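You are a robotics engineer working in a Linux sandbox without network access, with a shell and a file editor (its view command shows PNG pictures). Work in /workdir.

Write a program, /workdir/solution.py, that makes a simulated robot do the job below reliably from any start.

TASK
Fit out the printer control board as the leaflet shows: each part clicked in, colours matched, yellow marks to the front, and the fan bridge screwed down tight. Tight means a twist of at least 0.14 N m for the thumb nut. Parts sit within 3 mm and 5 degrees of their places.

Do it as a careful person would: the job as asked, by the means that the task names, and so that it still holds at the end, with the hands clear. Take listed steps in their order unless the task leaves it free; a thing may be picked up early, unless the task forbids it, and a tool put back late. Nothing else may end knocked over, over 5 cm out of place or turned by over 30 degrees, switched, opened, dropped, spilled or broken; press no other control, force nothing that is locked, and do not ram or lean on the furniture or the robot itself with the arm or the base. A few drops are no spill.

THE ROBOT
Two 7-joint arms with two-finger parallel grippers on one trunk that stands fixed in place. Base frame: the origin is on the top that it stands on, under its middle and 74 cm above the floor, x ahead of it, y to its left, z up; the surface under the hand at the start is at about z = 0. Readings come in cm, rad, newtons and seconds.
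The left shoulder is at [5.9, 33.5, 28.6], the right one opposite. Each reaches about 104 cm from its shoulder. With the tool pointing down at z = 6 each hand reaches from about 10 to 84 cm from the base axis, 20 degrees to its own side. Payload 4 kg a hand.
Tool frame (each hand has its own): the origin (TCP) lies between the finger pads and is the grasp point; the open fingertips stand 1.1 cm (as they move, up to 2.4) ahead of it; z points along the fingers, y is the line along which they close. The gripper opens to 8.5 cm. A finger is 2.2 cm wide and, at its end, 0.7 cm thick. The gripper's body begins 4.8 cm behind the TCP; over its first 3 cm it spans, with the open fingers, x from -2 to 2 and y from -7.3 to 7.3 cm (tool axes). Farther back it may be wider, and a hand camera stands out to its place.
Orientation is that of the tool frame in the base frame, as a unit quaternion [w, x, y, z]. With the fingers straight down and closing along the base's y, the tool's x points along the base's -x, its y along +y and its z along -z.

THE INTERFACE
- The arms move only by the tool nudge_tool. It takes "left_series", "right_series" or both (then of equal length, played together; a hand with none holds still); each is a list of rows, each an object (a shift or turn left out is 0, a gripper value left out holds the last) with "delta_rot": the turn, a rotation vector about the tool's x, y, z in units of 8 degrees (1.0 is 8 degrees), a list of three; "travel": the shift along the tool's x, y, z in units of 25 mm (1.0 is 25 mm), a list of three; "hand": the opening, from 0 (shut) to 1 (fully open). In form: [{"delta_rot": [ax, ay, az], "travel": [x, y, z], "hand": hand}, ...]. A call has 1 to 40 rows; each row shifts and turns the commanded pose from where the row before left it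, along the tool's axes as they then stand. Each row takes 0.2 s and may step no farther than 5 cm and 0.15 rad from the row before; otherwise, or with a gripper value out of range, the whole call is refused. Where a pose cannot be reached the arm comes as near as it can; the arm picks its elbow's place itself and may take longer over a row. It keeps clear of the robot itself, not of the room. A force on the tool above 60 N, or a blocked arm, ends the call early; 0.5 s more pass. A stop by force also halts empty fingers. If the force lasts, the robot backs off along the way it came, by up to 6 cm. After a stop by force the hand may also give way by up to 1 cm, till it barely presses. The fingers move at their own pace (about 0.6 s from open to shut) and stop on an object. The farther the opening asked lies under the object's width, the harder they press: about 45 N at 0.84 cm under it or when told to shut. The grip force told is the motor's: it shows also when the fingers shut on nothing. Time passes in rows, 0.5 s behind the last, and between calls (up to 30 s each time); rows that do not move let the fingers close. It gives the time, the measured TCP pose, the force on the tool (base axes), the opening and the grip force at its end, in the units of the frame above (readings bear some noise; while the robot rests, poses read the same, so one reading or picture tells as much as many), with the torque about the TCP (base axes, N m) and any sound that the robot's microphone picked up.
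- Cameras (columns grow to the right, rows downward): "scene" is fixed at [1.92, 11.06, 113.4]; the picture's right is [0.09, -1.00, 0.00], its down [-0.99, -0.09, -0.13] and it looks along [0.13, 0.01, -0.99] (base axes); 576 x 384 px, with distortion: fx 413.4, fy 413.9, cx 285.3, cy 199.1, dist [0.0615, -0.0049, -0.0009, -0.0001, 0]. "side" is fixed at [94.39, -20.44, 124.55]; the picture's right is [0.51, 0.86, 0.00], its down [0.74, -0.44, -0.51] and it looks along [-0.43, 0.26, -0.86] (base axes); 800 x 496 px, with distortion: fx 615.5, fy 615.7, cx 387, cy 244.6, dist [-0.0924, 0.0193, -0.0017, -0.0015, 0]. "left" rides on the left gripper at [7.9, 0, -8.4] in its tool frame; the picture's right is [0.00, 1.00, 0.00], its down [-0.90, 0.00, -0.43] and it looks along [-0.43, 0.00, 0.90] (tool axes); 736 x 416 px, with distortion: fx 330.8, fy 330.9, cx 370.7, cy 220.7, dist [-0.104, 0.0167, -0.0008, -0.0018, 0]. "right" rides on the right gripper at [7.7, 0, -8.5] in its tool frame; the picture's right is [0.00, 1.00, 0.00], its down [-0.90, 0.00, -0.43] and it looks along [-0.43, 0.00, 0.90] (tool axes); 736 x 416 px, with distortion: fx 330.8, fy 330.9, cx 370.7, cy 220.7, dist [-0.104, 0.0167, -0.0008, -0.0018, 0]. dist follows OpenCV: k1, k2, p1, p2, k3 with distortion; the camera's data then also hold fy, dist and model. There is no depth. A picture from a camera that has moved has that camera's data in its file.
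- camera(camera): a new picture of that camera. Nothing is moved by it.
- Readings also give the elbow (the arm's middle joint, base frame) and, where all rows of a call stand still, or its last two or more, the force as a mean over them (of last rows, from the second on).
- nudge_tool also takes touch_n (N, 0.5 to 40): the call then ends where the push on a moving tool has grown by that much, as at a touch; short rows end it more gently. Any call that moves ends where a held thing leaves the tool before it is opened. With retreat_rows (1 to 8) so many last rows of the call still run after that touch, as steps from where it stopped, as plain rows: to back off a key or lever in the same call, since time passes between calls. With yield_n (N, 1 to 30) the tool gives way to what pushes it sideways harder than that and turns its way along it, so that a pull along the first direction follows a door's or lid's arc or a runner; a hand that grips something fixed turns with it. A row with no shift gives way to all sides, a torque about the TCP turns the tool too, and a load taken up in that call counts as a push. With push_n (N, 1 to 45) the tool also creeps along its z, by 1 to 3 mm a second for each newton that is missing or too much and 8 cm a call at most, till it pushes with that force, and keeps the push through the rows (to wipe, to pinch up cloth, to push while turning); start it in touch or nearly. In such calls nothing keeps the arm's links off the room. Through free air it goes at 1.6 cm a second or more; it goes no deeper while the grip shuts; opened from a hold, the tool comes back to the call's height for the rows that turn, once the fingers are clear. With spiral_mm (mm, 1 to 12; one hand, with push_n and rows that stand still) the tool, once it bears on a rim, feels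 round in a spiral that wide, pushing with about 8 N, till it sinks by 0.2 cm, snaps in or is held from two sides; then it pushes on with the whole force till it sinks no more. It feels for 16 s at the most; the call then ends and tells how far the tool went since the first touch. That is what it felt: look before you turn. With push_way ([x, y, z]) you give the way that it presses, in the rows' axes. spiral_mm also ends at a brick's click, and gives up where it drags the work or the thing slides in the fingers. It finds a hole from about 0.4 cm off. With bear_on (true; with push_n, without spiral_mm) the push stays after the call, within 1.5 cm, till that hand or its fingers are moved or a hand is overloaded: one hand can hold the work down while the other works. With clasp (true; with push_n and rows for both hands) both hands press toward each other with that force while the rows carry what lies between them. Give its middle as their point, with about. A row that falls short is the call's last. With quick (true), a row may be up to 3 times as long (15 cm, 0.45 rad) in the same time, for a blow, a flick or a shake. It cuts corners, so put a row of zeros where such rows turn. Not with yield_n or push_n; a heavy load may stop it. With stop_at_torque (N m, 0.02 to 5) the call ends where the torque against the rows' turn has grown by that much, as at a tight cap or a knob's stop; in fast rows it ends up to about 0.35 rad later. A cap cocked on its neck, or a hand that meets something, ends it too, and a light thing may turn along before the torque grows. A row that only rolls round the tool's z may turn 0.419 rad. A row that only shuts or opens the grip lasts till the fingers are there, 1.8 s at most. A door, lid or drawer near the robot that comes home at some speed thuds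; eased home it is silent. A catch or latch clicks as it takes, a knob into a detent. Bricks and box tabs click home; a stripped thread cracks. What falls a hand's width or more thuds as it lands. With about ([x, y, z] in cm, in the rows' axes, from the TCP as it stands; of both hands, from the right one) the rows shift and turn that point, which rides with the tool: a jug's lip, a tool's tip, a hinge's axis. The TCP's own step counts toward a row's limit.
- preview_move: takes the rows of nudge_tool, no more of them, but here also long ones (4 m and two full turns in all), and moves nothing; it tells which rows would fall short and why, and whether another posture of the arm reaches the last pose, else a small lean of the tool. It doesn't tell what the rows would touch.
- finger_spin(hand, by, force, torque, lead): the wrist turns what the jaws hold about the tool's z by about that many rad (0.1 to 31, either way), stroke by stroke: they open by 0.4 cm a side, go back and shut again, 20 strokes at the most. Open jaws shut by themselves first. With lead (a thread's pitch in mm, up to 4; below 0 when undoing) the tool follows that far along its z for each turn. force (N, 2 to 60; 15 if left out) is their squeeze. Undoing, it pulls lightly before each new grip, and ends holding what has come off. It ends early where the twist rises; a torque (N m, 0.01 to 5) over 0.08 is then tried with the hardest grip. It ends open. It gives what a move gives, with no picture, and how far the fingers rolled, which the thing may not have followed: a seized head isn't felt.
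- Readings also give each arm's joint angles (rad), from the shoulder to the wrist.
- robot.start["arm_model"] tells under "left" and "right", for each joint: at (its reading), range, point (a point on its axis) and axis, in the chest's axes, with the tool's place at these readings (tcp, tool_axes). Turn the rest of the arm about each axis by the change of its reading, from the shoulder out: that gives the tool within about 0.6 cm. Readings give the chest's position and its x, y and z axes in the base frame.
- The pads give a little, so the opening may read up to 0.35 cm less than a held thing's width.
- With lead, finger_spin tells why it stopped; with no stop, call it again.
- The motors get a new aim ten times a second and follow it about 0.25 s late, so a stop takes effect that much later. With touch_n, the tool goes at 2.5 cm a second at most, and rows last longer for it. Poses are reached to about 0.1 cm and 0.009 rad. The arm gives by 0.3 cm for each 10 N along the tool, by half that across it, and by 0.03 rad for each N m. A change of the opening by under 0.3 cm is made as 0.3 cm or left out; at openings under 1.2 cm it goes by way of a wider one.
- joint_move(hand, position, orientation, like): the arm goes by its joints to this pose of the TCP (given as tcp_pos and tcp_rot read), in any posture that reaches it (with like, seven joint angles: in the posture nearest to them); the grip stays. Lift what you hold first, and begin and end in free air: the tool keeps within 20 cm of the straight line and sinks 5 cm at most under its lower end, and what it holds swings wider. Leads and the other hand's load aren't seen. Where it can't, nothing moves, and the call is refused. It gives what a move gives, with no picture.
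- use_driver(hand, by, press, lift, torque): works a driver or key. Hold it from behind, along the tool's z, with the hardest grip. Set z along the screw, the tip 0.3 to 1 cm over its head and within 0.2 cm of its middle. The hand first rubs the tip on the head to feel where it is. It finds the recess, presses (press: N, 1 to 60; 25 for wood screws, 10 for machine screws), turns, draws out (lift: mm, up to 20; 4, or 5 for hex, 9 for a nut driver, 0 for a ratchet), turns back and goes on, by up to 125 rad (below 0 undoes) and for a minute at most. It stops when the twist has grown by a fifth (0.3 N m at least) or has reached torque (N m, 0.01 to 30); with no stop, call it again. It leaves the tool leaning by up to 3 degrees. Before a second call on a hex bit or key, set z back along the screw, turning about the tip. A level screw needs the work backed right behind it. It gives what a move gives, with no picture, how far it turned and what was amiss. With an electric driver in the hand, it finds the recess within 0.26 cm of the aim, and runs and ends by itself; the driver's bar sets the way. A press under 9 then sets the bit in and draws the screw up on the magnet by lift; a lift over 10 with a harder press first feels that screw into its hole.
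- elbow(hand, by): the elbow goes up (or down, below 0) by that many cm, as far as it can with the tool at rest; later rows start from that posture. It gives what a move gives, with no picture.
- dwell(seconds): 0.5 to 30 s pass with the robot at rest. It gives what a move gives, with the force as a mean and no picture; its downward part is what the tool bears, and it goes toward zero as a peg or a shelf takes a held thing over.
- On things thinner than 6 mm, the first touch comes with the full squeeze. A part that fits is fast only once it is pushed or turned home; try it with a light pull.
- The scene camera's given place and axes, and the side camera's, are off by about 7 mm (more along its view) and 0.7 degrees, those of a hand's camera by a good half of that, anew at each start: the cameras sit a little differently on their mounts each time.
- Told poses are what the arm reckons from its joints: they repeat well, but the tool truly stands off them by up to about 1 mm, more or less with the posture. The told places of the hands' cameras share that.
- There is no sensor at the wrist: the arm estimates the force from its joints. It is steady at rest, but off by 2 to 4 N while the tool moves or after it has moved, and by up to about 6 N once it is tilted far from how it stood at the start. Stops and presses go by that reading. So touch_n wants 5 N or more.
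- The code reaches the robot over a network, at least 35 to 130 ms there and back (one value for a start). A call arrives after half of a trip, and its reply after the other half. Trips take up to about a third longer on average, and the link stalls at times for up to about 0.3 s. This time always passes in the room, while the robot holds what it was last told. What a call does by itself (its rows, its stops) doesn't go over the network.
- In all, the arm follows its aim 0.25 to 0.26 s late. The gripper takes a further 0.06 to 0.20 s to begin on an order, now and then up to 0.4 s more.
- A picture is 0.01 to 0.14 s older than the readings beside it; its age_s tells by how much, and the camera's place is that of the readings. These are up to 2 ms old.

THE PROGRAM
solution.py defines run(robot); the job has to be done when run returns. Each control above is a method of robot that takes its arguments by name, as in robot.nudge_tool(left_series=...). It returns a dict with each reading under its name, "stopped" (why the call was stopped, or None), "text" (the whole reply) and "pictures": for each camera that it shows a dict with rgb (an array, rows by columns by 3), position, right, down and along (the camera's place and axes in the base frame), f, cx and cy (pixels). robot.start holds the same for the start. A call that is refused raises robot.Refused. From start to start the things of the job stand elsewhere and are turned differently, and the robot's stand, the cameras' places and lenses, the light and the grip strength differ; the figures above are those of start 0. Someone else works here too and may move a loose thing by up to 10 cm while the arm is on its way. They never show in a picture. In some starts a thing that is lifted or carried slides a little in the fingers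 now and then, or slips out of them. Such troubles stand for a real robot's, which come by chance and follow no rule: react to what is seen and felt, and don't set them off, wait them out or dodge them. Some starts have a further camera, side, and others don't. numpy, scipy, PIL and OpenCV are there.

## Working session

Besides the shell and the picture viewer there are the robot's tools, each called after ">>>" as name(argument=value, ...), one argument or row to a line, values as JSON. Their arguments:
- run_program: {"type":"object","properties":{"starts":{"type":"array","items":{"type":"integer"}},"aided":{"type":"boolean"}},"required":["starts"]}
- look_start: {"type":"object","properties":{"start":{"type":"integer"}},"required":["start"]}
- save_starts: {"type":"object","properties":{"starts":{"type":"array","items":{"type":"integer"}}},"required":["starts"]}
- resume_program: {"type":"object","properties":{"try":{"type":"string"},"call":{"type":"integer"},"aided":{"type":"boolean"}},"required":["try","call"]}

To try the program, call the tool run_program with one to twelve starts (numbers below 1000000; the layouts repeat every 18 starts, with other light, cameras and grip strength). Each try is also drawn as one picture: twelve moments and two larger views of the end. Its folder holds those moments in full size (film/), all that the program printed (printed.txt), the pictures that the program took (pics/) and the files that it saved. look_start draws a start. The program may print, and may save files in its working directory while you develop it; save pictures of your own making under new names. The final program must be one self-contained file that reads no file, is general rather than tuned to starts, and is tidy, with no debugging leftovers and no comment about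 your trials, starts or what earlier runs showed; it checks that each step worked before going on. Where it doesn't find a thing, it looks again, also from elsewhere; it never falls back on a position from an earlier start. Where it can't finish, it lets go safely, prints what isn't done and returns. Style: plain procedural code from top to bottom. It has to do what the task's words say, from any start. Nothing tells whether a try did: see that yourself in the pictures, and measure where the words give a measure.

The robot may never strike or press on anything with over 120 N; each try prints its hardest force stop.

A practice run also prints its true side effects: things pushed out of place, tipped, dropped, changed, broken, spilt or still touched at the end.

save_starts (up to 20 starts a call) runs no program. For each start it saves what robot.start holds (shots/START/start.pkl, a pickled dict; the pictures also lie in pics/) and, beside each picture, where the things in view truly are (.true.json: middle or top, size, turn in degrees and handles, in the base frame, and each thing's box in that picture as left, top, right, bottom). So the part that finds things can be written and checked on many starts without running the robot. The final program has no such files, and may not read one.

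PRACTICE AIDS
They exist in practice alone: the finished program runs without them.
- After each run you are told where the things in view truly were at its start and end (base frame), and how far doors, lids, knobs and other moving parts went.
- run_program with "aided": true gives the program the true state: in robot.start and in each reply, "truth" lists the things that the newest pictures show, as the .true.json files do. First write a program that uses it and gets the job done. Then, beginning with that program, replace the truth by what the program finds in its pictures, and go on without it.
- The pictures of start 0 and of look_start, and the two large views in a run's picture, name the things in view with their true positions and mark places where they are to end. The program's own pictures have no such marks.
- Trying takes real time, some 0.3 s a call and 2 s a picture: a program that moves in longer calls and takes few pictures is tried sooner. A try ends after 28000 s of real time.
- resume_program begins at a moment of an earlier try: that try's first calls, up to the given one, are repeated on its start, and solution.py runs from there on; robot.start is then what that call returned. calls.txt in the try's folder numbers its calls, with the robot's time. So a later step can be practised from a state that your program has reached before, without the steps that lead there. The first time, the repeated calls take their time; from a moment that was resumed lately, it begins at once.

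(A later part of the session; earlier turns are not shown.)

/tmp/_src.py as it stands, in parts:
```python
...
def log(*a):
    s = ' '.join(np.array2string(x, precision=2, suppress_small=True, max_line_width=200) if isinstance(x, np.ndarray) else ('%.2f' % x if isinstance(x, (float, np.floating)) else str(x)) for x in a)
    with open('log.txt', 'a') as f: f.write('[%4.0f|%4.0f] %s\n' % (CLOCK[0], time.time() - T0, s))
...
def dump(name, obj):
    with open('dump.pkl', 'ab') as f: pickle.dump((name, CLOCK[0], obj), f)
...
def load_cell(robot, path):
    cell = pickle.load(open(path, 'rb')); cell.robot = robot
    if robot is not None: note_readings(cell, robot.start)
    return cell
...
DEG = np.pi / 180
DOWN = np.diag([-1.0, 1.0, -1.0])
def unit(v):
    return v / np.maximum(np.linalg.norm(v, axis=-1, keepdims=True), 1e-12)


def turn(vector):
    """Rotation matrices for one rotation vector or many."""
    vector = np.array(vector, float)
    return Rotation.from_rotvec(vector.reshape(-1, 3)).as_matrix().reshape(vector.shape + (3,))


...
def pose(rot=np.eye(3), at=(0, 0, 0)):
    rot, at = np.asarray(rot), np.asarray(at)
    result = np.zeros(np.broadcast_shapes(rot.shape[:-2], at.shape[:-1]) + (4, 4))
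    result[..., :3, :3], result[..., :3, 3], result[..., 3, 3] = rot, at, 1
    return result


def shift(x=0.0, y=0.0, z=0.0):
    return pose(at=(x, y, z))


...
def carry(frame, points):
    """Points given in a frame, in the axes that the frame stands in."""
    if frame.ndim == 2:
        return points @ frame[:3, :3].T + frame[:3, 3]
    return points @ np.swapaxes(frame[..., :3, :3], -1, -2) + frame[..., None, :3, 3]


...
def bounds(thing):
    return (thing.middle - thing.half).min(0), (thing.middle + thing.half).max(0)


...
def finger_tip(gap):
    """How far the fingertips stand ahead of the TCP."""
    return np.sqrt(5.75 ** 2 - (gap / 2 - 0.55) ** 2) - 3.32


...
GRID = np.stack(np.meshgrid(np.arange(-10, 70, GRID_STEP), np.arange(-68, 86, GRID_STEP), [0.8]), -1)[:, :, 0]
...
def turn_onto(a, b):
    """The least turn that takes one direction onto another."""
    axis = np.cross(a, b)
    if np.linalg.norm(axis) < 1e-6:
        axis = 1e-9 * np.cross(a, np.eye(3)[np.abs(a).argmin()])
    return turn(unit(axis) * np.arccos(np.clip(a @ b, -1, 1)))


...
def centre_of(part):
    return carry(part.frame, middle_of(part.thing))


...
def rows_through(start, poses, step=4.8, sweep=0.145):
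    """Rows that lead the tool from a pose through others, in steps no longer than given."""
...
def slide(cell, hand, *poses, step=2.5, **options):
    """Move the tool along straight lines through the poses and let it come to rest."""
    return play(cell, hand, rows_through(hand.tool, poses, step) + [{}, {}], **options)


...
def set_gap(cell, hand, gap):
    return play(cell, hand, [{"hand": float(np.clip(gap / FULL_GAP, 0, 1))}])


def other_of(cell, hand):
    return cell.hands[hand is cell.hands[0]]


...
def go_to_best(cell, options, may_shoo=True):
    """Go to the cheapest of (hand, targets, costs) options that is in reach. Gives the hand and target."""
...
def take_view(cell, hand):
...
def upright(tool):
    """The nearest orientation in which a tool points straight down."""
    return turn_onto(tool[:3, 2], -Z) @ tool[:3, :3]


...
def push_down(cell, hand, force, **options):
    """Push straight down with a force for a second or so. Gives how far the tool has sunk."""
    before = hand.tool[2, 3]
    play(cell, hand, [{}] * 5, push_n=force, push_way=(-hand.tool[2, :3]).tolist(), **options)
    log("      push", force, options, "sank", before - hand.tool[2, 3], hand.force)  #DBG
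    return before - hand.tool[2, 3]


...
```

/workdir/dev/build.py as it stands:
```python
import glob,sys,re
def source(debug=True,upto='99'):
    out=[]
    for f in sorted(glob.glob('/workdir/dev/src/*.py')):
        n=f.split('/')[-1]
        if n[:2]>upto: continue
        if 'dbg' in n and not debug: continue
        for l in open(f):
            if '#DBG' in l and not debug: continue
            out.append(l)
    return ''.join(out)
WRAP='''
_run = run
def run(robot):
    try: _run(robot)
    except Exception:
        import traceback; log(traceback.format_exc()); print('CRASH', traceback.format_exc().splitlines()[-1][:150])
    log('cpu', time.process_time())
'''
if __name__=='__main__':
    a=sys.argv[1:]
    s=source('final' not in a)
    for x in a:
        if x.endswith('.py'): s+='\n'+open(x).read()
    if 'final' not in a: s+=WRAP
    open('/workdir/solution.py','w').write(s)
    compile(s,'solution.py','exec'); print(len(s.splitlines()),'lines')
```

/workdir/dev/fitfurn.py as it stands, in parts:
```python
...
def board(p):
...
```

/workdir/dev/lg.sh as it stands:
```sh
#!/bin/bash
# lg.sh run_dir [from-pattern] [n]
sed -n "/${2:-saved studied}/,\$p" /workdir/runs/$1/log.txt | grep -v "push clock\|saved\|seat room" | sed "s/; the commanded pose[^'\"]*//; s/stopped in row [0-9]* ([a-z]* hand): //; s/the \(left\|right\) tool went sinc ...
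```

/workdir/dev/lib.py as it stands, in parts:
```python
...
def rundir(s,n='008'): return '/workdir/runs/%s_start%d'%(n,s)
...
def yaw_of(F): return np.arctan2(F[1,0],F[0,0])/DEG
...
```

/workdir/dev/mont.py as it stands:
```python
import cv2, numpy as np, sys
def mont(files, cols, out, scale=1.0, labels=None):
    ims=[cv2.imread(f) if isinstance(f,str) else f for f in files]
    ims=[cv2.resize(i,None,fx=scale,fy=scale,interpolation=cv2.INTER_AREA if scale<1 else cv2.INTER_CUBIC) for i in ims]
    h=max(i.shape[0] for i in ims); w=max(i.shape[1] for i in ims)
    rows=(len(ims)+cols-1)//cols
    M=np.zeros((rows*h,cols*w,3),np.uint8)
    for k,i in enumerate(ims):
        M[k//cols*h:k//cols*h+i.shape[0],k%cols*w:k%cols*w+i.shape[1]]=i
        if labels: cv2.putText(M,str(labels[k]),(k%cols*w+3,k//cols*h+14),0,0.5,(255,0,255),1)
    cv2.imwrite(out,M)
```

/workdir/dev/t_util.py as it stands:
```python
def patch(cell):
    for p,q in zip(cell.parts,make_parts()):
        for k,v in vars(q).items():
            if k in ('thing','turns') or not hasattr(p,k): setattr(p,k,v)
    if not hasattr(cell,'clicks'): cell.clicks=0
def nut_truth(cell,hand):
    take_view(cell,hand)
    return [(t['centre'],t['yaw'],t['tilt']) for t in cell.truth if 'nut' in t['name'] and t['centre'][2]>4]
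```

View /workdir/runs/014_start91/film.png

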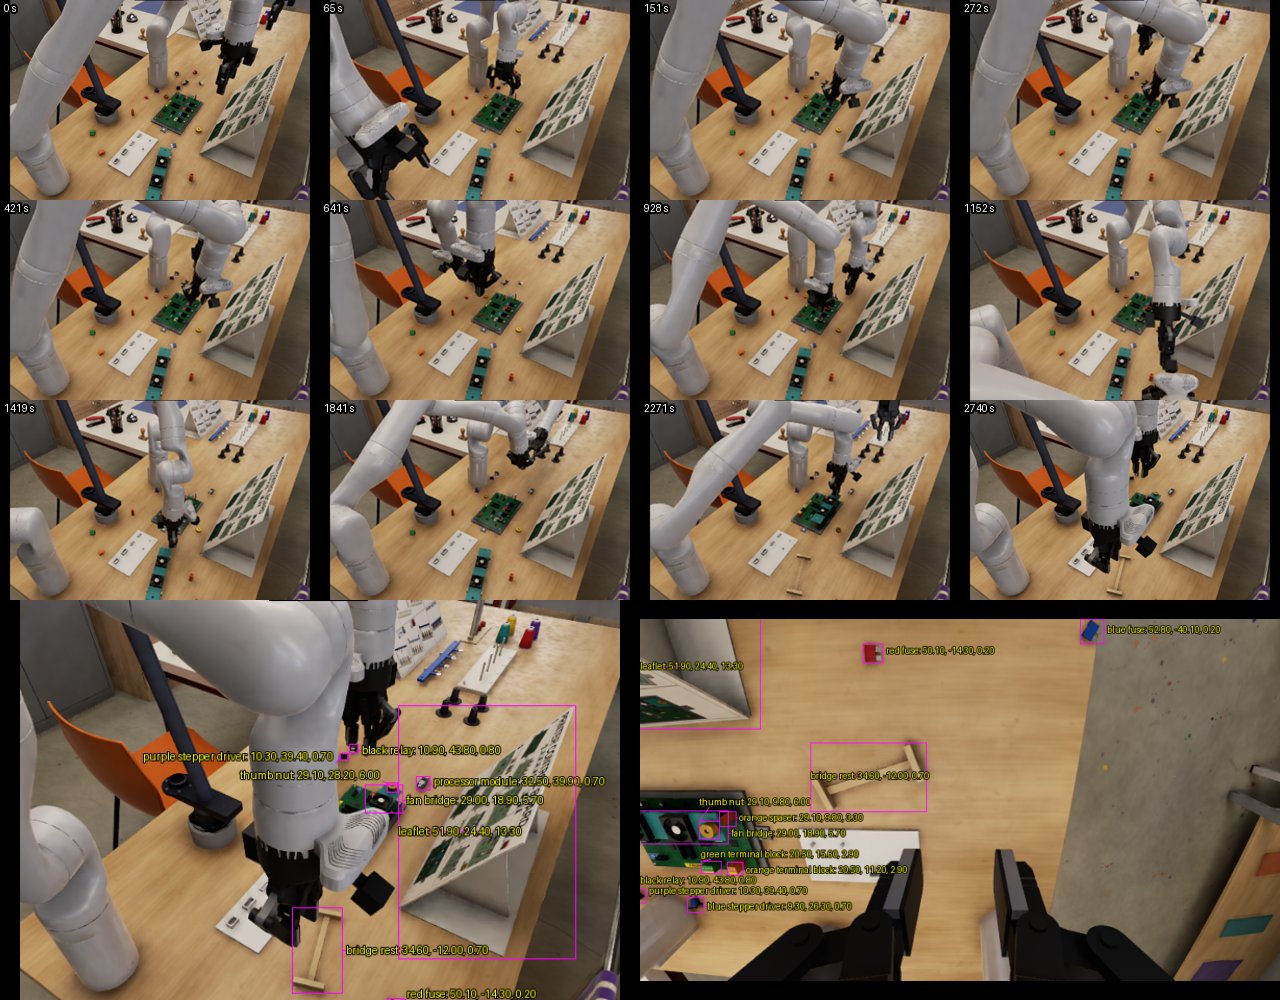

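```bash
cd /workdir/dev; cat > /tmp/q.py <<'E'
from lib import *
for s in range(90,99):
    cell=load_cell(None,rundir(s,'014')+'/studied.pkl')
    print(s,'foot',cell.hands[0].points[0],cell.hands[1].points[0],'board',cell.board[:3,3].round(1),round(yaw_of(cell.board)), 'table x',GRID[cell.table][:,0].min(),GRID[cell.table][:,0].max(),'y',GRID[cell.table][:,1].min(),GRID[cell.table][:,1].max())
    print('    near:',[(p.name[:8],centre_of(p).round(1).tolist()) for p in cell.parts if p.frame is not None and min(np.linalg.norm(centre_of(p)[:2]-q) for q in (cell.hands[0].points[0,:2],cell.hands[1].points[0,:2],np.zeros(2)))<14])
h=cell.hands[0]; print(h.points,h.axes,h.limits,h.at)
E
python3 /tmp/q.py 2>&1 || (cp /tmp/q.py q.py; python3 q.py)
```

```text
Traceback (most recent call last):
  File "/tmp/q.py", line 1, in <module>
    from lib import *
ModuleNotFoundError: No module named 'lib'
90 foot [ 6.   33.   15.76] [  6.   -33.    15.76] board [35.2 14.   1.6] -90 table x -4.0 69.5 y -46.0 85.5
    near: [('relay', [19.2, 37.4, 0.8]), ('left spa', [9.8, -9.0, 1.7])]
91 foot [ 5.99 33.01 15.76] [  5.99 -32.99  15.76] board [25.3 19.1  1.6] -90 table x -10.0 65.5 y -41.0 85.5
    near: [('purple s', [17.2, 33.9, 0.7]), ('blue ste', [9.3, 26.4, 0.7]), ('relay', [10.8, 43.8, 0.8]), ('processo', [18.1, 39.5, 0.6]), ('red fuse', [7.9, 19.7, 0.2]), ('green te', [1.5, -11.0, 1.1]), ('right sp', [9.1, 6.8, 1.7]), ('left thu', [15.5, 24.8, 0.7])]
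92 foot [ 5.99 32.99 15.75] [  5.99 -33.01  15.75] board [35.4 14.   1.6] -90 table x -4.5 69.5 y -46.5 85.5
    near: []
93 foot [ 6.01 32.99 15.76] [  6.01 -33.01  15.76] board [35.4 -5.9  1.6] -90 table x -4.0 69.5 y -64.5 85.5
    near: [('red step', [14.8, 35.2, 0.7])]
94 foot [ 6.   33.01 15.76] [  6.   -32.99  15.76] board [30.3 18.9  1.6] -90 table x -10.0 69.5 y -41.0 85.5
    near: [('purple s', [14.4, 28.8, 0.7])]
95 foot [ 6.   33.   15.75] [  6.   -33.    15.75] board [35.3  4.   1.6] -90 table x -4.0 69.5 y -55.0 85.5
    near: []
96 foot [ 5.99 33.01 15.75] [  5.99 -32.99  15.75] board [35.3 14.   1.6] -90 table x -4.0 69.5 y -45.5 85.5
    near: [('orange t', [11.9, -3.2, 0.7]), ('left spa', [14.6, -29.4, 1.7])]
97 foot [ 6.01 32.99 15.76] [  6.01 -33.01  15.76] board [35.3  4.   1.6] -90 table x -4.0 69.5 y -55.5 85.5
    near: [('processo', [17.7, 28.3, 0.6])]
98 foot [ 6.   32.98 15.75] [  6.   -33.02  15.75] board [35.4  4.   1.6] -90 table x -4.0 69.5 y -55.5 85.5
    near: []
[[ 6.   32.98 15.75]
 [ 5.98 33.52 28.58]
 [10.58 34.29 49.11]
 [14.9  33.87 69.7 ]
 [32.8  23.53 66.95]
 [42.04 18.55 65.52]
 [42.05 18.53 48.77]] [[ 0.     0.    -1.   ]
 [-0.03   1.     0.   ]
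 [ 0.219  0.007  0.976]
 [ 0.458  0.883 -0.109]
 [ 0.873 -0.469 -0.135]
 [ 0.473  0.881  0.   ]
 [ 0.001 -0.    -1.   ]] [[-3.054 -2.199 -3.054  0.035 -3.054 -2.042 -3.054]
 [ 3.054  2.199  3.054  2.531  3.054  2.042  3.054]] [-0.03   0.221 -0.519  1.514  0.11   1.434  2.649]
```

```bash
cd /workdir/dev; grep -n "saved" ../runs/014_start91/log.txt | head -3; awk 'NR<=3' ../runs/014_start91/calls.txt | cut -c1-200; grep -n " 8[2-6]\.[0-9]* s" ../runs/014_start91/calls.txt | cut -c1-160 | head; cat t_part.py; cat t_probe.py | head -40
```

```text
22:[  84| 339] saved studied calls 0
109:[ 409| 756] saved after_0 calls 0
140:[ 523| 934] saved after_1 calls 0
1 1.3 s preview_move
2 2.9 s nudge_tool
3 3.2 s preview_move
52:52 83.5 s nudge_tool
53:53 83.6 s camera
def run(robot):
    start=int(os.getcwd().split('start')[-1])
    cell=make_cell(robot); study_table(cell); save_cell(cell,'studied')
    parts=cell.parts[10:] if start in (54,55) else cell.parts[:10]
    for part in parts:
        if not fit_part(cell,part): log('GAVE UP'); break
        save_cell(cell,'after_%d'%cell.parts.index(part))
def patch(cell):
    new=make_parts()
    for p,q in zip(cell.parts,new): p.failed_grips=[]; p.turns=q.turns
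    for h in cell.hands:
        if not hasattr(h,'gains'): h.gains=[h.gain]
def probe(cell,hand):
    part=hand.held; clear=-bounds(part.thing)[0][2]
    seat=carry_to_seat(cell,hand,clear+1.0)
    view=see_in_hand(cell,hand); board=see_board(cell,view,hand); goal=board@seat@inverse(part.in_hand)
    slide(cell,hand,shift(z=clear+.25)@goal,step=.6); settle(cell,hand,shift(z=clear+.25)@goal)
    view=see_in_hand(cell,hand); board=see_board(cell,view,hand); goal=board@seat@inverse(part.in_hand)
    settle(cell,hand,shift(z=clear+.25)@goal); f0=hand.force
    for k in range(22):
        r=play(cell,hand,[{'travel':[0,0,.1/2.5]},{},{}])
        log('   step',k,(hand.tool-goal)[:3,3],hand.force-f0,hand.gap)
        if (hand.force-f0)[2]>34: break
    take_view(cell,hand)
    set_gap(cell,hand,hand.gap+.9); slide(cell,hand,shift(z=4)@hand.tool); hand.held=None; part.frame=cell.board@seat; part.fitted=True
    v=take_view(cell,hand); fit=refit(part.thing,part.frame,[v],known_things(cell,part),[.02,.02,.3,.05,.05,.02],None); log('   seated',(inverse(part.frame)@fit.frame)[:3,3],fit.colours,fit.edges)
def run(robot):
    cell=load_cell(robot,'/workdir/runs/010_start54/studied.pkl'); patch(cell)
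    for name in ('processor module','purple stepper driver','red fuse'):
        part=part_named(cell,name); log('====',name); cell.tag=name
        hand=pick_up(cell,part)
        if hand is None: continue
        see_in_hand(cell,hand)
        if name!='processor module':
            giver=hand; hand=hand_over(cell,hand)
            if hand is None: return
            take_view(cell,giver); see_in_hand(cell,hand)
        probe(cell,hand)
```

```bash
cd /workdir/dev; cat > t_body.py <<'E'
def run(robot):
    cell=load_cell(robot,'/workdir/runs/014_start91/studied.pkl'); patch(cell)
    out=[]
    L,R=cell.hands
    for hand,foot,azs in ((L,L.points[0],(80,-70,0)),(R,L.points[0],(-45,)),(L,np.zeros(3),(20,))):
        set_gap(cell,hand,3.0)
        for az in azs:
            r=np.array([np.cos(az*DEG),np.sin(az*DEG),0])
            for lean in (0,25,50):
                for roll in (0,90,180,270):
                    way=unit(-Z*np.cos(lean*DEG)-r*np.sin(lean*DEG))
                    rot=turn_onto(-Z,way)@turn((az+roll)*DEG*Z)@DOWN
                    base=foot*[1,1,0]
                    if go_to_best(cell,[(hand,np.array([pose(rot,base+d*r+z*Z) for d,z in ((21,9),(24,12),(19,14))]),[0,1,2])])[0] is None:
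                        log('skip',hand.name,az,lean,roll); continue
                    for z in (1.0,):
                        ds=np.arange(20,1.5,-.5)
                        poses=[pose(rot,base+d*r+z*Z) for d in ds]
                        rows=rows_through(hand.tool,poses,400,3)
                        t=robot.preview_move(**{hand.name+'_series':rows})['text']
                        log(hand.name,az,lean,roll,len(rows),t[:60],'...',t[t.find('(row'):][:150])
                        out.append(dict(hand=hand.name,az=az,lean=lean,roll=roll,poses=poses,text=t,joints=hand.joints.copy(),other=other_of(cell,hand).joints.copy()))
                        pickle.dump(out,open('probe.pkl','wb'))
E
cat t_util.py t_body.py > /tmp/t.py; python3 build.py /tmp/t.py
```

```text
2313 lines
```

>>> resume_program(
  try="014_start91",
  call=53,
)

```text
start 91: the program ran to its end; ended at 408 s after 196 calls; force stops 0; side effects: none; picture: runs/015_start91/film.png
truly, at the start (base frame, cm): orange spacer middle [44.8, -7.9, 1.7], turned -157.0 degrees; orange spacer middle [9.1, 6.8, 1.7], turned 77.0 degrees; fan bridge middle [34.6, -12.0, 2.1], turned -72.0 degrees; purple stepper driver middle [17.3, 33.9, 0.7], turned 122.0 degrees; red stepper driver middle [18.8, 50.7, 0.7], turned -106.0 degrees; blue stepper driver middle [9.3, 26.3, 0.7], turned 9.0 degrees; white stepper driver middle [25.2, 43.2, 0.7], turned 51.0 degrees; processor module middle [18.2, 39.4, 0.7], turned 166.0 degrees; black relay middle [10.9, 43.8, 0.8], turned -69.0 degrees; red fuse middle [7.9, 19.7, 0.2], turned -27.0 degrees; blue fuse middle [32.7, 1.5, 0.2], turned 127.0 degrees; green terminal block middle [1.7, -10.8, 0.7], turned -144.0 degrees; orange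 terminal block middle [11.4, -16.0, 0.7], turned -21.0 degrees; thumb nut middle [15.5, 24.8, 0.7], turned -176.0 degrees; thumb nut middle [37.8, 13.5, 0.7], turned -145.0 degrees; leaflet middle [51.9, 24.4, 13.3], turned -88.0 degrees
truly, at the end (base frame, cm): orange spacer middle [44.8, -7.9, 1.7], turned -157.0 degrees; orange spacer middle [9.1, 6.8, 1.7], turned 77.0 degrees; fan bridge middle [34.6, -12.0, 2.1], turned -72.0 degrees; purple stepper driver middle [17.3, 33.9, 0.7], turned 122.0 degrees; red stepper driver middle [18.8, 50.7, 0.7], turned -106.0 degrees; blue stepper driver middle [9.3, 26.3, 0.7], turned 9.0 degrees; white stepper driver middle [25.2, 43.2, 0.7], turned 51.0 degrees; processor module middle [18.2, 39.4, 0.7], turned 166.0 degrees; black relay middle [10.9, 43.8, 0.8], turned -69.0 degrees; red fuse middle [7.9, 19.7, 0.2], turned -27.0 degrees; blue fuse middle [32.7, 1.5, 0.2], turned 127.0 degrees; green terminal block middle [1.7, -10.8, 0.7], turned -144.0 degrees; orange terminal block middle [11.4, -16.0, 0.7], turned -21.0 degrees; thumb nut middle [15.5, 24.8, 0.7], turned -176.0 degrees; thumb nut middle [37.8, 13.5, 0.7], turned -145.0 degrees; white parts holder middle [21.3, -9.0, 0.9], turned -90.0 degrees
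```

```bash
cd /workdir/dev; grep -v "reply\|no route" ../runs/015_start91/log.txt | sed 's/left hand would fall short: //; s/right hand would fall short: //; s/row [0-9, ]* \.\.\.//; s/the arm would meet the robot.s body/BODY/; s/no clear posture reaches the last pose from here//' | cut -c12-150
```

```text
 left 80 0 0 37  (row 1: joint 4, 7 at its end (1 is at the shoulder); short by 6.7 cm and 0.0 rad; )
 left 80 0 90 37  (row 1: joint 4 at its end (1 is at the shoulder); short by 6.2 cm and 0.0 rad; )
 left 80 0 180 37  (row 1: joint 4 at its end (1 is at the shoulder); short by 5.0 cm and 0.0 rad; )
 left 80 0 270 37  (row 1: joint 4, 7 at its end (1 is at the shoulder); short by 5.0 cm and 0.0 rad; )
 left 80 25 0 37  (row 19: joint 4 at its end (1 is at the shoulder); short by 0.3 cm and 0.0 rad; )
 left 80 25 90 37  (row 21: joint 4 at its end (1 is at the shoulder); short by 0.4 cm and 0.0 rad; )
 left 80 25 180 37  (row 22: joint 4 at its end (1 is at the shoulder); short by 0.7 cm and 0.0 rad; )
 left 80 25 270 37  (row 22: joint 4, 7 at its end (1 is at the shoulder); short by 0.7 cm and 0.0 rad; )
 left 80 50 0 37 row 32, 33, 34, 35, 36, 37 ( (row 32: BODY; short by 0.4 cm and 0.0 rad; ; it does with the tool tur
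 left 80 50 90 37  (row 27: BODY; short by 0.5 cm and 0.0 rad; )
 left 80 50 180 37 row 32, 33, 34, 35, 36, 37 ( (row 32: BODY; short by 0.3 cm and 0.0 rad; )
 left 80 50 270 37  (row 27: BODY; short by 0.6 cm and 0.0 rad; )
 left -70 0 0 37  (row 1: joint 4 at its end (1 is at the shoulder); short by 5.0 cm and 0.0 rad; )
 left -70 0 90 37  (row 1: joint 4 at its end (1 is at the shoulder); short by 5.0 cm and 0.0 rad; )
 left -70 0 180 37  (row 1: joint 4 at its end (1 is at the shoulder); short by 5.6 cm and 0.0 rad; )
 left -70 0 270 37  (row 1: joint 4, 7 at its end (1 is at the shoulder); short by 5.0 cm and 0.0 rad; )
 left -70 25 0 37  (row 20: joint 4, 7 at its end (1 is at the shoulder); short by 0.6 cm and 0.0 rad; )
 left -70 25 90 37  (row 21: joint 4 at its end (1 is at the shoulder); short by 0.4 cm and 0.0 rad; )
 left -70 25 180 37  (row 21: joint 4 at its end (1 is at the shoulder); short by 0.4 cm and 0.0 rad; )
 left -70 25 270 37  (row 20: joint 4 at its end (1 is at the shoulder); short by 0.4 cm and 0.0 rad; )
 left -70 50 0 37 row 33, 34, 35, 36, 37 (row 33:  ... (row 33: BODY; short by 0.5 cm and 0.0 rad; ; it does with the tool tur
 left -70 50 90 37  (row 28: BODY; short by 0.6 cm and 0.0 rad; )
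 left -70 50 180 37 row 33, 34, 35, 36, 37 (row 33:  ... (row 33: BODY; short by 0.4 cm and 0.0 rad; )
 left -70 50 270 37  (row 28: BODY; short by 0.6 cm and 0.0 rad; )
 left 0 0 0 37  (row 1: joint 4 at its end (1 is at the shoulder); short by 7.4 cm and 0.0 rad; )
 left 0 0 90 37  (row 1: joint 4 at its end (1 is at the shoulder); short by 5.0 cm and 0.0 rad; )
 left 0 0 180 37  (row 1: joint 4 at its end (1 is at the shoulder); short by 5.0 cm and 0.0 rad; )
 left 0 0 270 37  (row 1: joint 4, 7 at its end (1 is at the shoulder); short by 5.0 cm and 0.0 rad; )
 left 0 25 0 37  (row 20: joint 4, 7 at its end (1 is at the shoulder); short by 0.6 cm and 0.0 rad; )
 left 0 25 90 37  (row 22: joint 4 at its end (1 is at the shoulder); short by 0.7 cm and 0.0 rad; )
 left 0 25 180 37  (row 22: joint 4 at its end (1 is at the shoulder); short by 0.7 cm and 0.0 rad; )
 left 0 25 270 37  (row 21: joint 4, 7 at its end (1 is at the shoulder); short by 0.4 cm and 0.0 rad; )
 left 0 50 0 37 row 32, 33, 34, 35, 36, 37 ( (row 32: BODY; short by 0.5 cm and 0.0 rad; ; it does with the tool tur
 left 0 50 90 37  (row 27: BODY; short by 0.6 cm and 0.0 rad; )
 left 0 50 180 37 row 32, 33, 34, 35, 36, 37 ( (row 32: BODY; short by 0.4 cm and 0.0 rad; )
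 left 0 50 270 37  (row 27: BODY; short by 0.6 cm and 0.0 rad; )
 right -45 0 0 37  (row 12: BODY; short by 0.7 cm and 0.0 rad; )
 right -45 0 90 37  (row 18: BODY; short by 0.7 cm and 0.0 rad; )
 right -45 0 180 37  (row 19: the arm would meet the other arm; short by 0.3 cm and 0.0 rad; )
 right -45 0 270 37  (row 18: BODY; short by 0.7 cm and 0.0 rad; )
 right -45 25 0 37  (row 22: BODY; short by 0.3 cm and 0.0 rad; )
 right -45 25 90 37  (row 25: BODY; short by 0.7 cm and 0.0 rad; )
 right -45 25 180 37  (row 28: BODY; short by 0.3 cm and 0.0 rad; )
 right -45 25 270 37  (row 25: BODY; short by 0.7 cm and 0.0 rad; )
 right -45 50 0 37 row 33, 34, 35, 36, 37 (row 33: ... (row 33: BODY; short by 0.7 cm and 0.0 rad; ; it does with the tool tur
 right -45 50 90 37  (row 27: BODY; short by 0.3 cm and 0.0 rad; )
 right -45 50 180 37 row 33, 34, 35, 36, 37 (row 33: ... (row 33: BODY; short by 0.5 cm and 0.0 rad; ; it does with the tool tur
 right -45 50 270 37  (row 28: BODY; short by 0.7 cm and 0.0 rad; )
 left 20 0 0 37  (row 18: BODY; short by 0.5 cm and 0.0 rad; )
 left 20 0 90 37  (row 21: BODY; short by 0.6 cm and 0.0 rad; )
 left 20 0 180 37  (row 25: BODY; short by 0.5 cm and 0.0 rad; )
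 left 20 0 270 37  (row 21: BODY; short by 0.6 cm and 0.0 rad; )
 left 20 25 0 37 row 31, 32, 33, 34, 35, 36, 37 ( ... (row 31: BODY; short by 0.6 cm and 0.0 rad; )
 left 20 25 90 37  (row 25: BODY; short by 0.3 cm and 0.0 rad; )
 left 20 25 180 37 row 31, 32, 33, 34, 35, 36, 37 ( ... (row 31: BODY; short by 0.4 cm and 0.0 rad; )
 left 20 25 270 37  (row 26: BODY; short by 0.7 cm and 0.0 rad; )
 left 20 50 0 37 row 33, 34, 35, 36, 37 (row 33:  ... (row 33: BODY; short by 0.6 cm and 0.0 rad; )
 left 20 50 90 37  (row 27: BODY; short by 0.6 cm and 0.0 rad; )
 left 20 50 180 37 row 33, 34, 35, 36, 37 (row 33:  ... (row 33: BODY; short by 0.7 cm and 0.0 rad; )
 left 20 50 270 37  (row 27: BODY; short by 0.7 cm and 0.0 rad; )
 cpu 17.21
```

```bash
cd /workdir/dev; W=150 ./lg.sh 014_start96 "==== relay" 62; grep -n "saved after_[67]" ../runs/014_start96/log.txt
```

```text
[ 495] ==== relay
[ 504] looked left 2 [27.45 30.55 0.79] tilt 90.00 colours 3.03 edges 0.90
[ 504] pick plan left value 3.88 hold 0.52 bite 0.67 direct -0.00 pass 2.20 w 1.99 3.09 lean 27.00 jaw [0. 1. 0.] way [-0.89 0. 0.45] 7
[ 510] before grip [-0.04 -0.12 0. ] 3.10 0.87
[ 515] grip left 2.00 for 1.99
[ 518] in hand [0.07 0. 0. ] [-0.04 -0.36 0.11] colours 3.02 edges 0.92 [4.71 4.29]
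[ 518] hand-over plan 3 [0.91 1.04 0.94] [1.99 1.99 1.58] [4.34 3.74 3.74] 75 [29. 34. 12.] tip z [0. 0. 1.03] jaw [ 0. -1. 0.]
[ 536] offered [0.02 0.01 0.12] [0.44 1.24 0.33] colours 1.69 edges 0.95 [3.42 3.14 1.36 2.29 1.7 ]
[ 544] grip right 2.00 for 1.99
[ 546] in hand [ 0.04 -0.01 0.01] [-0.06 -0.1 -0.08] colours 2.06 edges 0.85 [3.63 3.45]
[ 560] board seen [-0. 0.05 0.02] [ 0. -0. 0.07] 0.59
[ 566] push 7 {} sank 0.69 [-0.7 -0.6 8.1]
[ 568] push 13 {} sank 0.00 [-1.5 -1.5 12. ]
[ 568] sunk to [-0.02 0.06 0.22] of 0.63 clicks 0
[ 572] in hand [-0.35 -0. 0.14] [-0.04 -2.23 0.04] colours 2.31 edges 0.87 [3.48 3.57]
[ 575] board seen [-0. 0.05 0.01] [ 0. -0. 0.07] 0.62
[ 579] push 7 {} sank 0.36 [ 0.5 -1.5 7.5]
[ 580] push 13 {} sank 0.23 [-0.4 -3. 12.9]
[ 582] reply {'heard': 'snap'}
[ 582] push 19 {} sank 0.31 [-1.2 -4.9 19.4]
[ 582] sunk to [-0.03 0.04 0.05] of 0.63 clicks 1
[ 585] ==== processor module
[ 596] looked left 2 [38.44 31.81 0.64] tilt 0.00 colours 2.55 edges 0.91
[ 596] pick plan left value 7.21 hold 0.59 bite 0.43 direct 5.00 pass 0.00 w 4.45 5.55 lean 0.00 jaw [0. 1. 0.] way [-0. -0. -1.] 8
[ 602] before grip [0.05 0.2 0. ] 2.47 0.76
[ 609] grip left 4.49 for 4.45
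[ 611] in hand [-0.08 -0.02 -0.01] [-0.03 0. 0.03] colours 2.47 edges 0.63 [3.72 3.22]
[ 620] board seen [0.12 0.02 0.02] [ 0. 0. -0.03] 0.59
[ 627] push 7 {} sank 0.49 [-0.8 -2.8 8.1]
[ 628] push 13 {} sank 0.00 [-1.8 -2.7 12.4]
[ 636] reply {'stopped': 'it sank and bears again, or is held from two sides', 'went': [-0.14, -0.05, -0.12]}
[ 637] push 13 {'spiral_mm': 2.5} sank 0.11 [-0.7 -0.4 1.5]
[ 639] push 7 {} sank 0.00 [-1.6 0.1 7.3]
[ 640] push 13 {} sank 0.02 [-2.4 0.6 12.7]
[ 640] sunk to [ 0.18 -0.03 0.36] of 0.60 clicks 0
[ 644] in hand [-0.01 -0. -0.01] [ 0.02 0.02 -0.04] colours 1.80 edges 0.59 [2.98 2.77]
[ 647] board seen [0.1 0.01 0.02] [ 0. 0. -0.03] 0.61
[ 651] push 7 {} sank 0.24 [-2. 0. 7.2]
[ 653] push 13 {} sank 0.00 [-2.5 0.1 12.8]
[ 669] reply {'stopped': 'it sank and bears again, or is held from two sides', 'went': [-0.06, -0.08, -0.56], 'heard': 'snap'}
[ 671] push 13 {'spiral_mm': 2.5} sank 0.58 [-0.6 0.6 1.7]
[ 671] sunk to [ 0.05 -0.04 0.06] of 0.60 clicks 1
[ 673] ==== red fuse
[ 680] looked left 2 [17.32 8.91 0.21] tilt 86.68 colours 4.54 edges 0.96
[ 680] pick plan left value 2.32 hold 0.28 bite 0.25 direct 0.00 pass 1.79 w 1.85 2.95 lean 0.00 jaw [1. 0. 0.] way [ 0. -1. -0.06] 8
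[ 688] before grip [-0.05 0.06 0. ] 4.45 0.91
[ 693] grip left 1.84 for 1.85
[ 695] in hand [-0.11 -0.01 0. ] [ 0.01 0.33 -0.02] colours 3.17 edges 0.91 [4.83 4.72]
[ 695] hand-over plan 3 [0.97 0.97 0.51] [0.51 0.51 1.91] [3.74 3.74 3.15] 75 [23. 1. 12.] tip z [0. 0. 0.79] jaw [0. 1. 0.]
[ 707] offered [ 0.05 0.02 -0.07] [ 0.77 -0.33 -0.07] colours 1.55 edges 0.87 [3.15 2.84]
[ 716] grip right 0.53 for 0.51
[ 719] in hand [-0.02 -0. 0. ] [-0.01 -0.14 -0.01] colours 1.24 edges 0.84 [2.81 2.57]
[ 735] board seen [-0.03 0.04 0.02] [ 0. -0. 0.03] 0.67
[ 742] push 7 {} sank 0.35 [-0.6 0.1 6.9]
[ 743] push 13 {} sank 0.03 [-1.8 -2.1 12.2]
[ 760] reply {'went': [-0.12, -0.08, -0.25]}
[ 760] push 13 {'spiral_mm': 2.5} sank 0.23 [ 0.7 -0.6 5.2]
[ 762] push 7 {} sank 0.00 [ 0.4 -0.8 7.9]
[ 763] push 13 {} sank 0.01 [-0.6 -2.6 12.7]
[ 763] sunk to [-0.02 -0.09 0.31] of 0.64 clicks 0
[ 768] in hand [ 0.06 -0.02 -0.24] [ 0.02 -6.54 -0.06] colours 1.13 edges 0.88 [2.3 2.4]
[ 771] board seen [-0.03 0.02 0.02] [0. 0. 0.04] 0.63
195:[ 784|1207] saved after_6 calls 0
213:[ 849|1305] saved after_7 calls 0
```

```bash
cd /workdir/dev; grep -n " 78[2-5]\.[0-9]* s" ../runs/014_start96/calls.txt; cat > t_press.py <<'E'
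def tr(cell,hand,name):
    take_view(cell,hand)
    log('TRUTH',[(t['name'],t['centre'],t['yaw'],t['tilt']) for t in cell.truth if name in t['name']])
def run(robot):
    cell=load_cell(robot,'/workdir/runs/014_start96/after_6.pkl'); patch(cell)
    hand=min(cell.hands,key=lambda h:np.linalg.norm(h.tool[:3,3]-cell.board[:3,3]))
    log([t for t in robot.start.get('truth',[])][:1])
    for name,offs in (('red fuse',[(0,0)]),('processor',[(0,0.6),(0,-1.2),(0,1.3)])):
        part=[p for p in cell.parts if name in p.name][0]
        seat=cell.board@part.place
        for dx,dy in offs:
            top=bounds(part.thing)[1][2]
            target=pose(upright(hand.tool),carry(seat,np.array([dx,dy,top+finger_tip(0)])))
            slide(cell,hand,shift(z=3)@hand.tool); set_gap(cell,hand,3)
            slide(cell,hand,shift(z=4)@target); tr(cell,hand,name)
            set_gap(cell,hand,0); slide(cell,hand,shift(z=.6)@target)
            slide(cell,hand,shift(z=-0.6)@target,step=0.3,touch_n=8)
            for f in (10,20,30):
                push_down(cell,hand,f); log('   at',(hand.tool-target)[:3,3])
            slide(cell,hand,shift(z=4)@target); set_gap(cell,hand,3); tr(cell,hand,name)
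E
cat t_util.py t_press.py > /tmp/t.py; python3 build.py /tmp/t.py
```

```text
448:448 782.0 s nudge_tool
449:449 783.6 s nudge_tool
450:450 784.4 s preview_move
2310 lines
```

>>> resume_program(
  try="014_start96",
  call=449,
  aided=true,
)

```text
start 96: the program ran to its end; ended at 846 s after 52 calls; force stops 0; side effects: none; picture: runs/016_start96/film.png
truly, at the start (base frame, cm): orange spacer middle [19.9, -11.0, 1.7], turned -157.0 degrees; orange spacer middle [14.7, -29.4, 1.7], turned -127.0 degrees; fan bridge middle [49.0, -21.2, 0.7], turned -143.0 degrees; purple stepper driver middle [14.5, 18.9, 0.7], turned 115.0 degrees; red stepper driver middle [50.6, 38.4, 0.7], turned -37.0 degrees; blue stepper driver middle [28.0, 36.2, 0.7], turned 138.0 degrees; white stepper driver middle [26.7, 19.3, 0.7], turned 6.0 degrees; processor module middle [38.5, 31.8, 0.7], turned 75.0 degrees; black relay middle [27.4, 30.5, 0.8], turned -85.0 degrees; red fuse middle [17.3, 8.9, 0.2], turned 168.0 degrees; blue fuse middle [34.4, -27.7, 0.2], turned 16.0 degrees; green terminal block middle [42.7, -2.0, 0.7], turned -136.0 degrees; orange terminal block middle [12.0, -3.2, 0.7], turned -128.0 degrees; thumb nut middle [33.9, 1.7, 1.2], turned 80.0 degrees; thumb nut middle [45.2, 12.5, 0.7], turned 162.0 degrees; bridge rest middle [42.7, -13.6, 0.7], turned -92.0 degrees
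truly, at the end (base frame, cm): orange spacer middle [19.9, -11.0, 1.7], turned -157.0 degrees; orange spacer middle [14.7, -29.4, 1.7], turned -127.0 degrees; fan bridge middle [49.0, -21.2, 0.7], turned -143.0 degrees; purple stepper driver middle [39.1, 19.7, 3.0], turned -90.0 degrees; red stepper driver middle [39.1, 15.9, 3.0], turned -90.0 degrees; blue stepper driver middle [39.1, 12.1, 3.0], turned -90.0 degrees; white stepper driver middle [39.1, 8.3, 3.0], turned -90.0 degrees; processor module middle [33.2, 15.4, 2.4], turned -90.0 degrees; black relay middle [34.5, 11.0, 2.9], turned -90.0 degrees; red fuse middle [34.5, 21.3, 2.7], turned 92.0 degrees; blue fuse middle [34.4, -27.7, 0.2], turned 16.0 degrees; green terminal block middle [42.7, -2.0, 0.7], turned -136.0 degrees; orange terminal block middle [12.0, -3.2, 0.7], turned -128.0 degrees; thumb nut middle [33.9, 1.7, 1.2], turned 80.0 degrees; thumb nut middle [45.2, 12.5, 0.7], turned 162.0 degrees; leaflet middle [59.1, 12.6, 13.3], turned -91.0 degrees
```

```bash
cd /workdir/dev; grep -v "reply" ../runs/016_start96/log.txt | cut -c1-200
```

```text
[ 784| 753] [{'name': 'orange spacer', 'centre': [19.9, -11.0, 1.7], 'size': [1.3, 1.3, 3.4], 'yaw': -157.0, 'tilt': 0, 'foot_top_z': [0.0, 3.4]}]
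[ 787| 759] TRUTH [('red fuse', [34.5, 21.3, 2.8], 90.0, 4)]
[ 793| 767]       push 10 {} sank 0.04 [-0.3 -1.1 10.5]
[ 793| 767]    at [ 0.21  0.01 -0.05]
[ 795| 769]       push 20 {} sank 0.08 [-2.  -4.4 19.8]
[ 795| 769]    at [ 0.24  0.02 -0.13]
[ 796| 771]       push 30 {} sank 0.04 [-2.8 -7.  30.1]
[ 796| 771]    at [ 0.34  0.03 -0.17]
[ 799| 776] TRUTH [('red fuse', [34.5, 21.3, 2.7], 92.0, 0)]
[ 803| 782] TRUTH [('processor module', [33.2, 15.4, 2.6], -89.0, 4)]
[ 809| 790]       push 10 {} sank 0.04 [-2.8 -3.2 10.1]
[ 809| 790]    at [ 0.09 -0.01  0.08]
[ 810| 793]       push 20 {} sank 0.14 [-5.5 -6.7 19.1]
[ 810| 793]    at [ 0.05 -0.02 -0.06]
[ 812| 795]       push 30 {} sank 0.05 [ -8.3 -11.2  30.6]
[ 812| 795]    at [ 0.06 -0.03 -0.11]
[ 815| 801] TRUTH [('processor module', [33.2, 15.4, 2.4], -90.0, 0)]
[ 818| 807] TRUTH [('processor module', [33.2, 15.4, 2.4], -90.0, 0)]
[ 824| 815]       push 10 {} sank 0.01 [-2.5 -1.8  9.2]
[ 824| 815]    at [ 0.04  0.05 -0.42]
[ 826| 818]       push 20 {} sank 0.03 [-4.6 -5.2 19.8]
[ 826| 818]    at [ 0.04  0.05 -0.45]
[ 827| 820]       push 30 {} sank 0.10 [-6.7 -8.8 29.9]
[ 827| 820]    at [ 0.03  0.03 -0.55]
[ 830| 826] TRUTH [('processor module', [33.2, 15.4, 2.4], -90.0, 3)]
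[ 834| 831] TRUTH [('processor module', [33.2, 15.4, 2.4], -90.0, 3)]
[ 840| 840]       push 10 {} sank 0.04 [-3.3 -2.1 10.2]
[ 840| 840]    at [ 0.02  0.03 -0.05]
[ 841| 843]       push 20 {} sank 0.06 [-5.2 -5.  19. ]
[ 841| 843]    at [ 0.04  0.02 -0.11]
[ 843| 846]       push 30 {} sank 0.03 [-7.6 -8.6 29.8]
[ 843| 846]    at [ 0.05  0.02 -0.14]
[ 846| 853] TRUTH [('processor module', [33.2, 15.4, 2.4], -90.0, 1)]
[ 846| 853] cpu 2.98
```

```bash
cd /workdir/dev; W=190 ./lg.sh 014_start95 "==== green term" 40; grep -h -B4 "set down" ../runs/014_start9[2-8]/log.txt | grep -v "reply\|push\|board seen\|sunk\|seat room" | cut -c12-170 | grep -A1 -B3 "hand-over plan" | head -60
```

```text
[1036] ==== green terminal block
[1042] looked right 2 [ 32.88 -28.02 1.28] tilt 90.00 colours 2.66 edges 0.91
[1042] pick plan right value 4.29 hold 0.55 bite 0.54 direct 0.00 pass 2.36 w 1.85 2.95 lean 0.00 jaw [-1. -0. 0.] way [ 0. -1. -0.] 8
[1049] before grip [-0.03 0.02 0. ] 3.12 0.93
[1056] grip right 1.84 for 1.85
[1058] in hand [-0.11 0. 0. ] [-0.03 3.37 0.05] colours 2.54 edges 0.97 [3.82 3.99]
[1058] hand-over plan 3 [1.24 0.95 1.29] [2.03 1.4 1.4 ] [4.33 3.75 3.75] 50 [35. 25. 12.] tip z [0. 0. 0.94] jaw [0. 1. 0.]
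[1075] offered [0.13 0.08 0.07] [-0.31 -2.05 0.23] colours 2.19 edges 0.85 [3.76 3.48 0.95 1.82 1.19]
[1082] grip left 0.00 for 1.40
[1085] hand-over plan 3 [1.24 0.95 1.29] [2.03 1.4 1.4 ] [4.33 3.75 3.75] 50 [35. 25. 12.] tip z [0. 0. 0.94] jaw [0. 1. 0.]
[1093] offered [0.06 0.05 0.16] [-0.12 -6.41 0.47] colours 2.28 edges 0.84 [3.84 3.62 1.33 2.01 1.27]
[1100] grip left 0.00 for 1.40
[1103] hand-over plan 3 [1.24 0.95 1.29] [2.03 1.4 1.4 ] [4.33 3.75 3.75] 50 [35. 25. 12.] tip z [0. 0. 0.94] jaw [0. 1. 0.]
[1110] offered [0.11 0.04 0.21] [ 0.37 -6.16 0.35] colours 2.24 edges 0.68 [3.57 3.51 1.35 2.06 1.08]
[1120] grip left 0.00 for 1.40
[1123] hand-over plan 3 [1.24 0.95 1.29] [2.03 1.4 1.4 ] [4.33 3.75 3.75] 50 [35. 25. 12.] tip z [0. 0. 0.94] jaw [0. 1. 0.]
[1130] offered [-0. 0.02 0.18] [ -0.07 -12.9 0.43] colours 2.45 edges 0.91 [3.04 3.73 1.2 2.17 1.07]
[1140] set down [22.71 4.21 0.79]
[1147] looked right 2 [22.77 4.16 0.7 ] tilt 90.00 colours 3.46 edges 0.67
[1147] pick plan right value 4.11 hold 0.59 bite 0.60 direct 0.00 pass 2.36 w 1.85 2.95 lean 0.00 jaw [-1. 0. 0.] way [ 0. -1. 0.] 8
[1155] before grip [-0.01 0. -0. ] 3.18 0.74
[1160] grip right 1.84 for 1.85
[1163] in hand [-0.02 0. 0. ] [-0.04 0.32 0.1 ] colours 2.41 edges 0.92 [4.09 3.76]
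[1163] hand-over plan 3 [0.96 1.29 1.55] [2.03 1.4 1.4 ] [4.33 3.75 3.75] 75 [35. 25. 12.] tip z [0. 0. 0.7] jaw [1. 0. 0.]
[1175] offered [-0.06 -0.09 -0.07] [-0.05 0.77 0.26] colours 2.13 edges 0.90 [3.77 3.41 0.96 2.35 0.97]
[1182] grip left 2.03 for 2.03
[1185] in hand [-0.14 -0. 0. ] [-0.01 -0.93 0.03] colours 2.25 edges 0.62 [3.48 1.97]
[1193] board seen [-0.06 -0.01 -0. ] [-0. 0. 0.14] 0.78
[1198] push 7 {} sank 0.34 [2.2 1.5 6.8]
[1200] push 13 {} sank 0.00 [ 1.4 2.3 11.6]
[1203] reply {'stopped': 'it sank and bears again, or is held from two sides', 'went': [-0.21, 0.11, -0.8], 'heard': 'snap'}
[1204] push 13 {'spiral_mm': 2.5} sank 0.79 [ 0.9 0.1 -2.2]
[1204] sunk to [-0.03 -0.2 -0.03] of 0.81 clicks 1
[1207] ==== left spacer
[1214] looked right 2 [ 41.33 -41.48 1.71] tilt 0.53 colours 2.65 edges 0.75
[1214] pick plan right value 7.57 hold 1.17 bite 2.35 direct 4.99 pass 2.21 w 1.30 2.40 lean 0.53 jaw [ 0.71 -0.71 0. ] way [ 0. 0. -1.] 4
[1228] before grip [-0.01 0.04 -0. ] 2.59 0.68
[1232] grip right 1.28 for 1.30
[1235] in hand [-0.1 0. 0.06] [ 0.02 -5.89 0. ] colours 1.93 edges 0.54 [2.59 2.71]
[1242] board seen [-0.01 0.02 0. ] [ 0. -0. -0.01] 0.61
    before grip [-0.03  0.01 -0.  ] 4.17 0.87
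    grip left 1.87 for 1.91
    in hand [-0.22  0.   -0.  ] [-0.07  0.12  0.09] colours 3.20 edges 0.57 [4.37 4.11]
    hand-over plan 0 [] [] [] 0
    set down [32.25 33.93  0.24]
--
    before grip [-0.07 -0.01  0.  ] 3.65 0.74
    grip left 2.21 for 2.22
    in hand [-0.18  0.01  0.  ] [-0.11  0.28  0.21] colours 2.72 edges 0.90 [4.37 4.01]
    hand-over plan 0 [] [] [] 0
    set down [ 29.12 -26.37   0.7 ]
--
    before grip [-0.13  0.04  0.  ] 2.15 0.63
    grip left 2.03 for 2.04
    in hand [-0.17 -0.03 -0.01] [ 0.    0.16 -0.02] colours 1.49 edges 0.74 [2.89 2.59]
    hand-over plan 0 [] [] [] 0
    set down [23.6  10.06  0.76]
--
    before grip [ 0.01  0.02 -0.  ] 1.91 0.55
    grip right 2.03 for 2.04
    in hand [-0.08 -0.01 -0.  ] [ 0.13  0.18 -0.08] colours 2.00 edges 0.93 [3.7  3.23]
    hand-over plan 3 [0.7  0.68 0.68] [1.2  0.92 0.92] [3.62 3.07 3.07] 0
    set down [38.   39.45  0.71]
--
    before grip [-0.09  0.13  0.  ] 1.95 0.88
    grip right 1.77 for 1.80
    in hand [-0.07 -0.01 -0.  ] [ 0.   -0.29  0.08] colours 1.80 edges 0.83 [3.36 3.04]
    hand-over plan 0 [] [] [] 0
    set down [32.03 39.95  0.66]

    grip left 1.77 for 1.80
    in hand [ 0.03 -0.01  0.  ] [-0.07  0.    0.07] colours 1.92 edges 0.88 [3.53 3.17]
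    hand-over plan 0 [] [] [] 0
    set down [32.09 40.04  0.8 ]
--
    before grip [ 0.02 -0.03  0.  ] 2.46 0.97
    grip left 2.03 for 1.99
    in hand [-0.18  0.01  0.  ] [ 0.03 -0.15  0.06] colours 2.00 edges 0.97 [3.75 3.45]
    hand-over plan 0 [] [] [] 0
    set down [37.8  37.37  0.82]
--

    offered [0.11 0.04 0.21] [ 0.37 -6.16  0.35] colours 2.24 edges 0.68 [3.57 3.51 1.35 2.06 1.08]
    grip left 0.00 for 1.40
    hand-over plan 3 [1.24 0.95 1.29] [2.03 1.4  1.4 ] [4.33 3.75 3.75] 50 [35. 25. 12.] tip z [0.   0.   0.94] jaw [0. 1. 0.]
    offered [-0.    0.02  0.18] [ -0.07 -12.9    0.43] colours 2.45 edges 0.91 [3.04 3.73 1.2  2.17 1.07]
--

    grip right 2.21 for 2.15
    in hand [-0.09  0.   -0.  ] [-0.   -0.07  0.  ] colours 2.48 edges 0.53 [3.57 3.48]
    hand-over plan 0 [] [] [] 0
    set down [ 52.97 -35.17   0.67]
--
    before grip [-0.02 -0.02 -0.  ] 2.78 0.99
    grip left 2.00 for 1.99
    in hand [-0.14  0.    0.01] [0.01 0.57 0.03] colours 2.26 edges 0.94 [3.96 3.76]
    hand-over plan 0 [] [] [] 0
    set down [40.92 39.49  0.82]

    in hand [-0.05 -0.   -0.06] [ 0.12  7.63 -0.11] colours 2.11 edges 0.81 [3.24 3.3 ]
```

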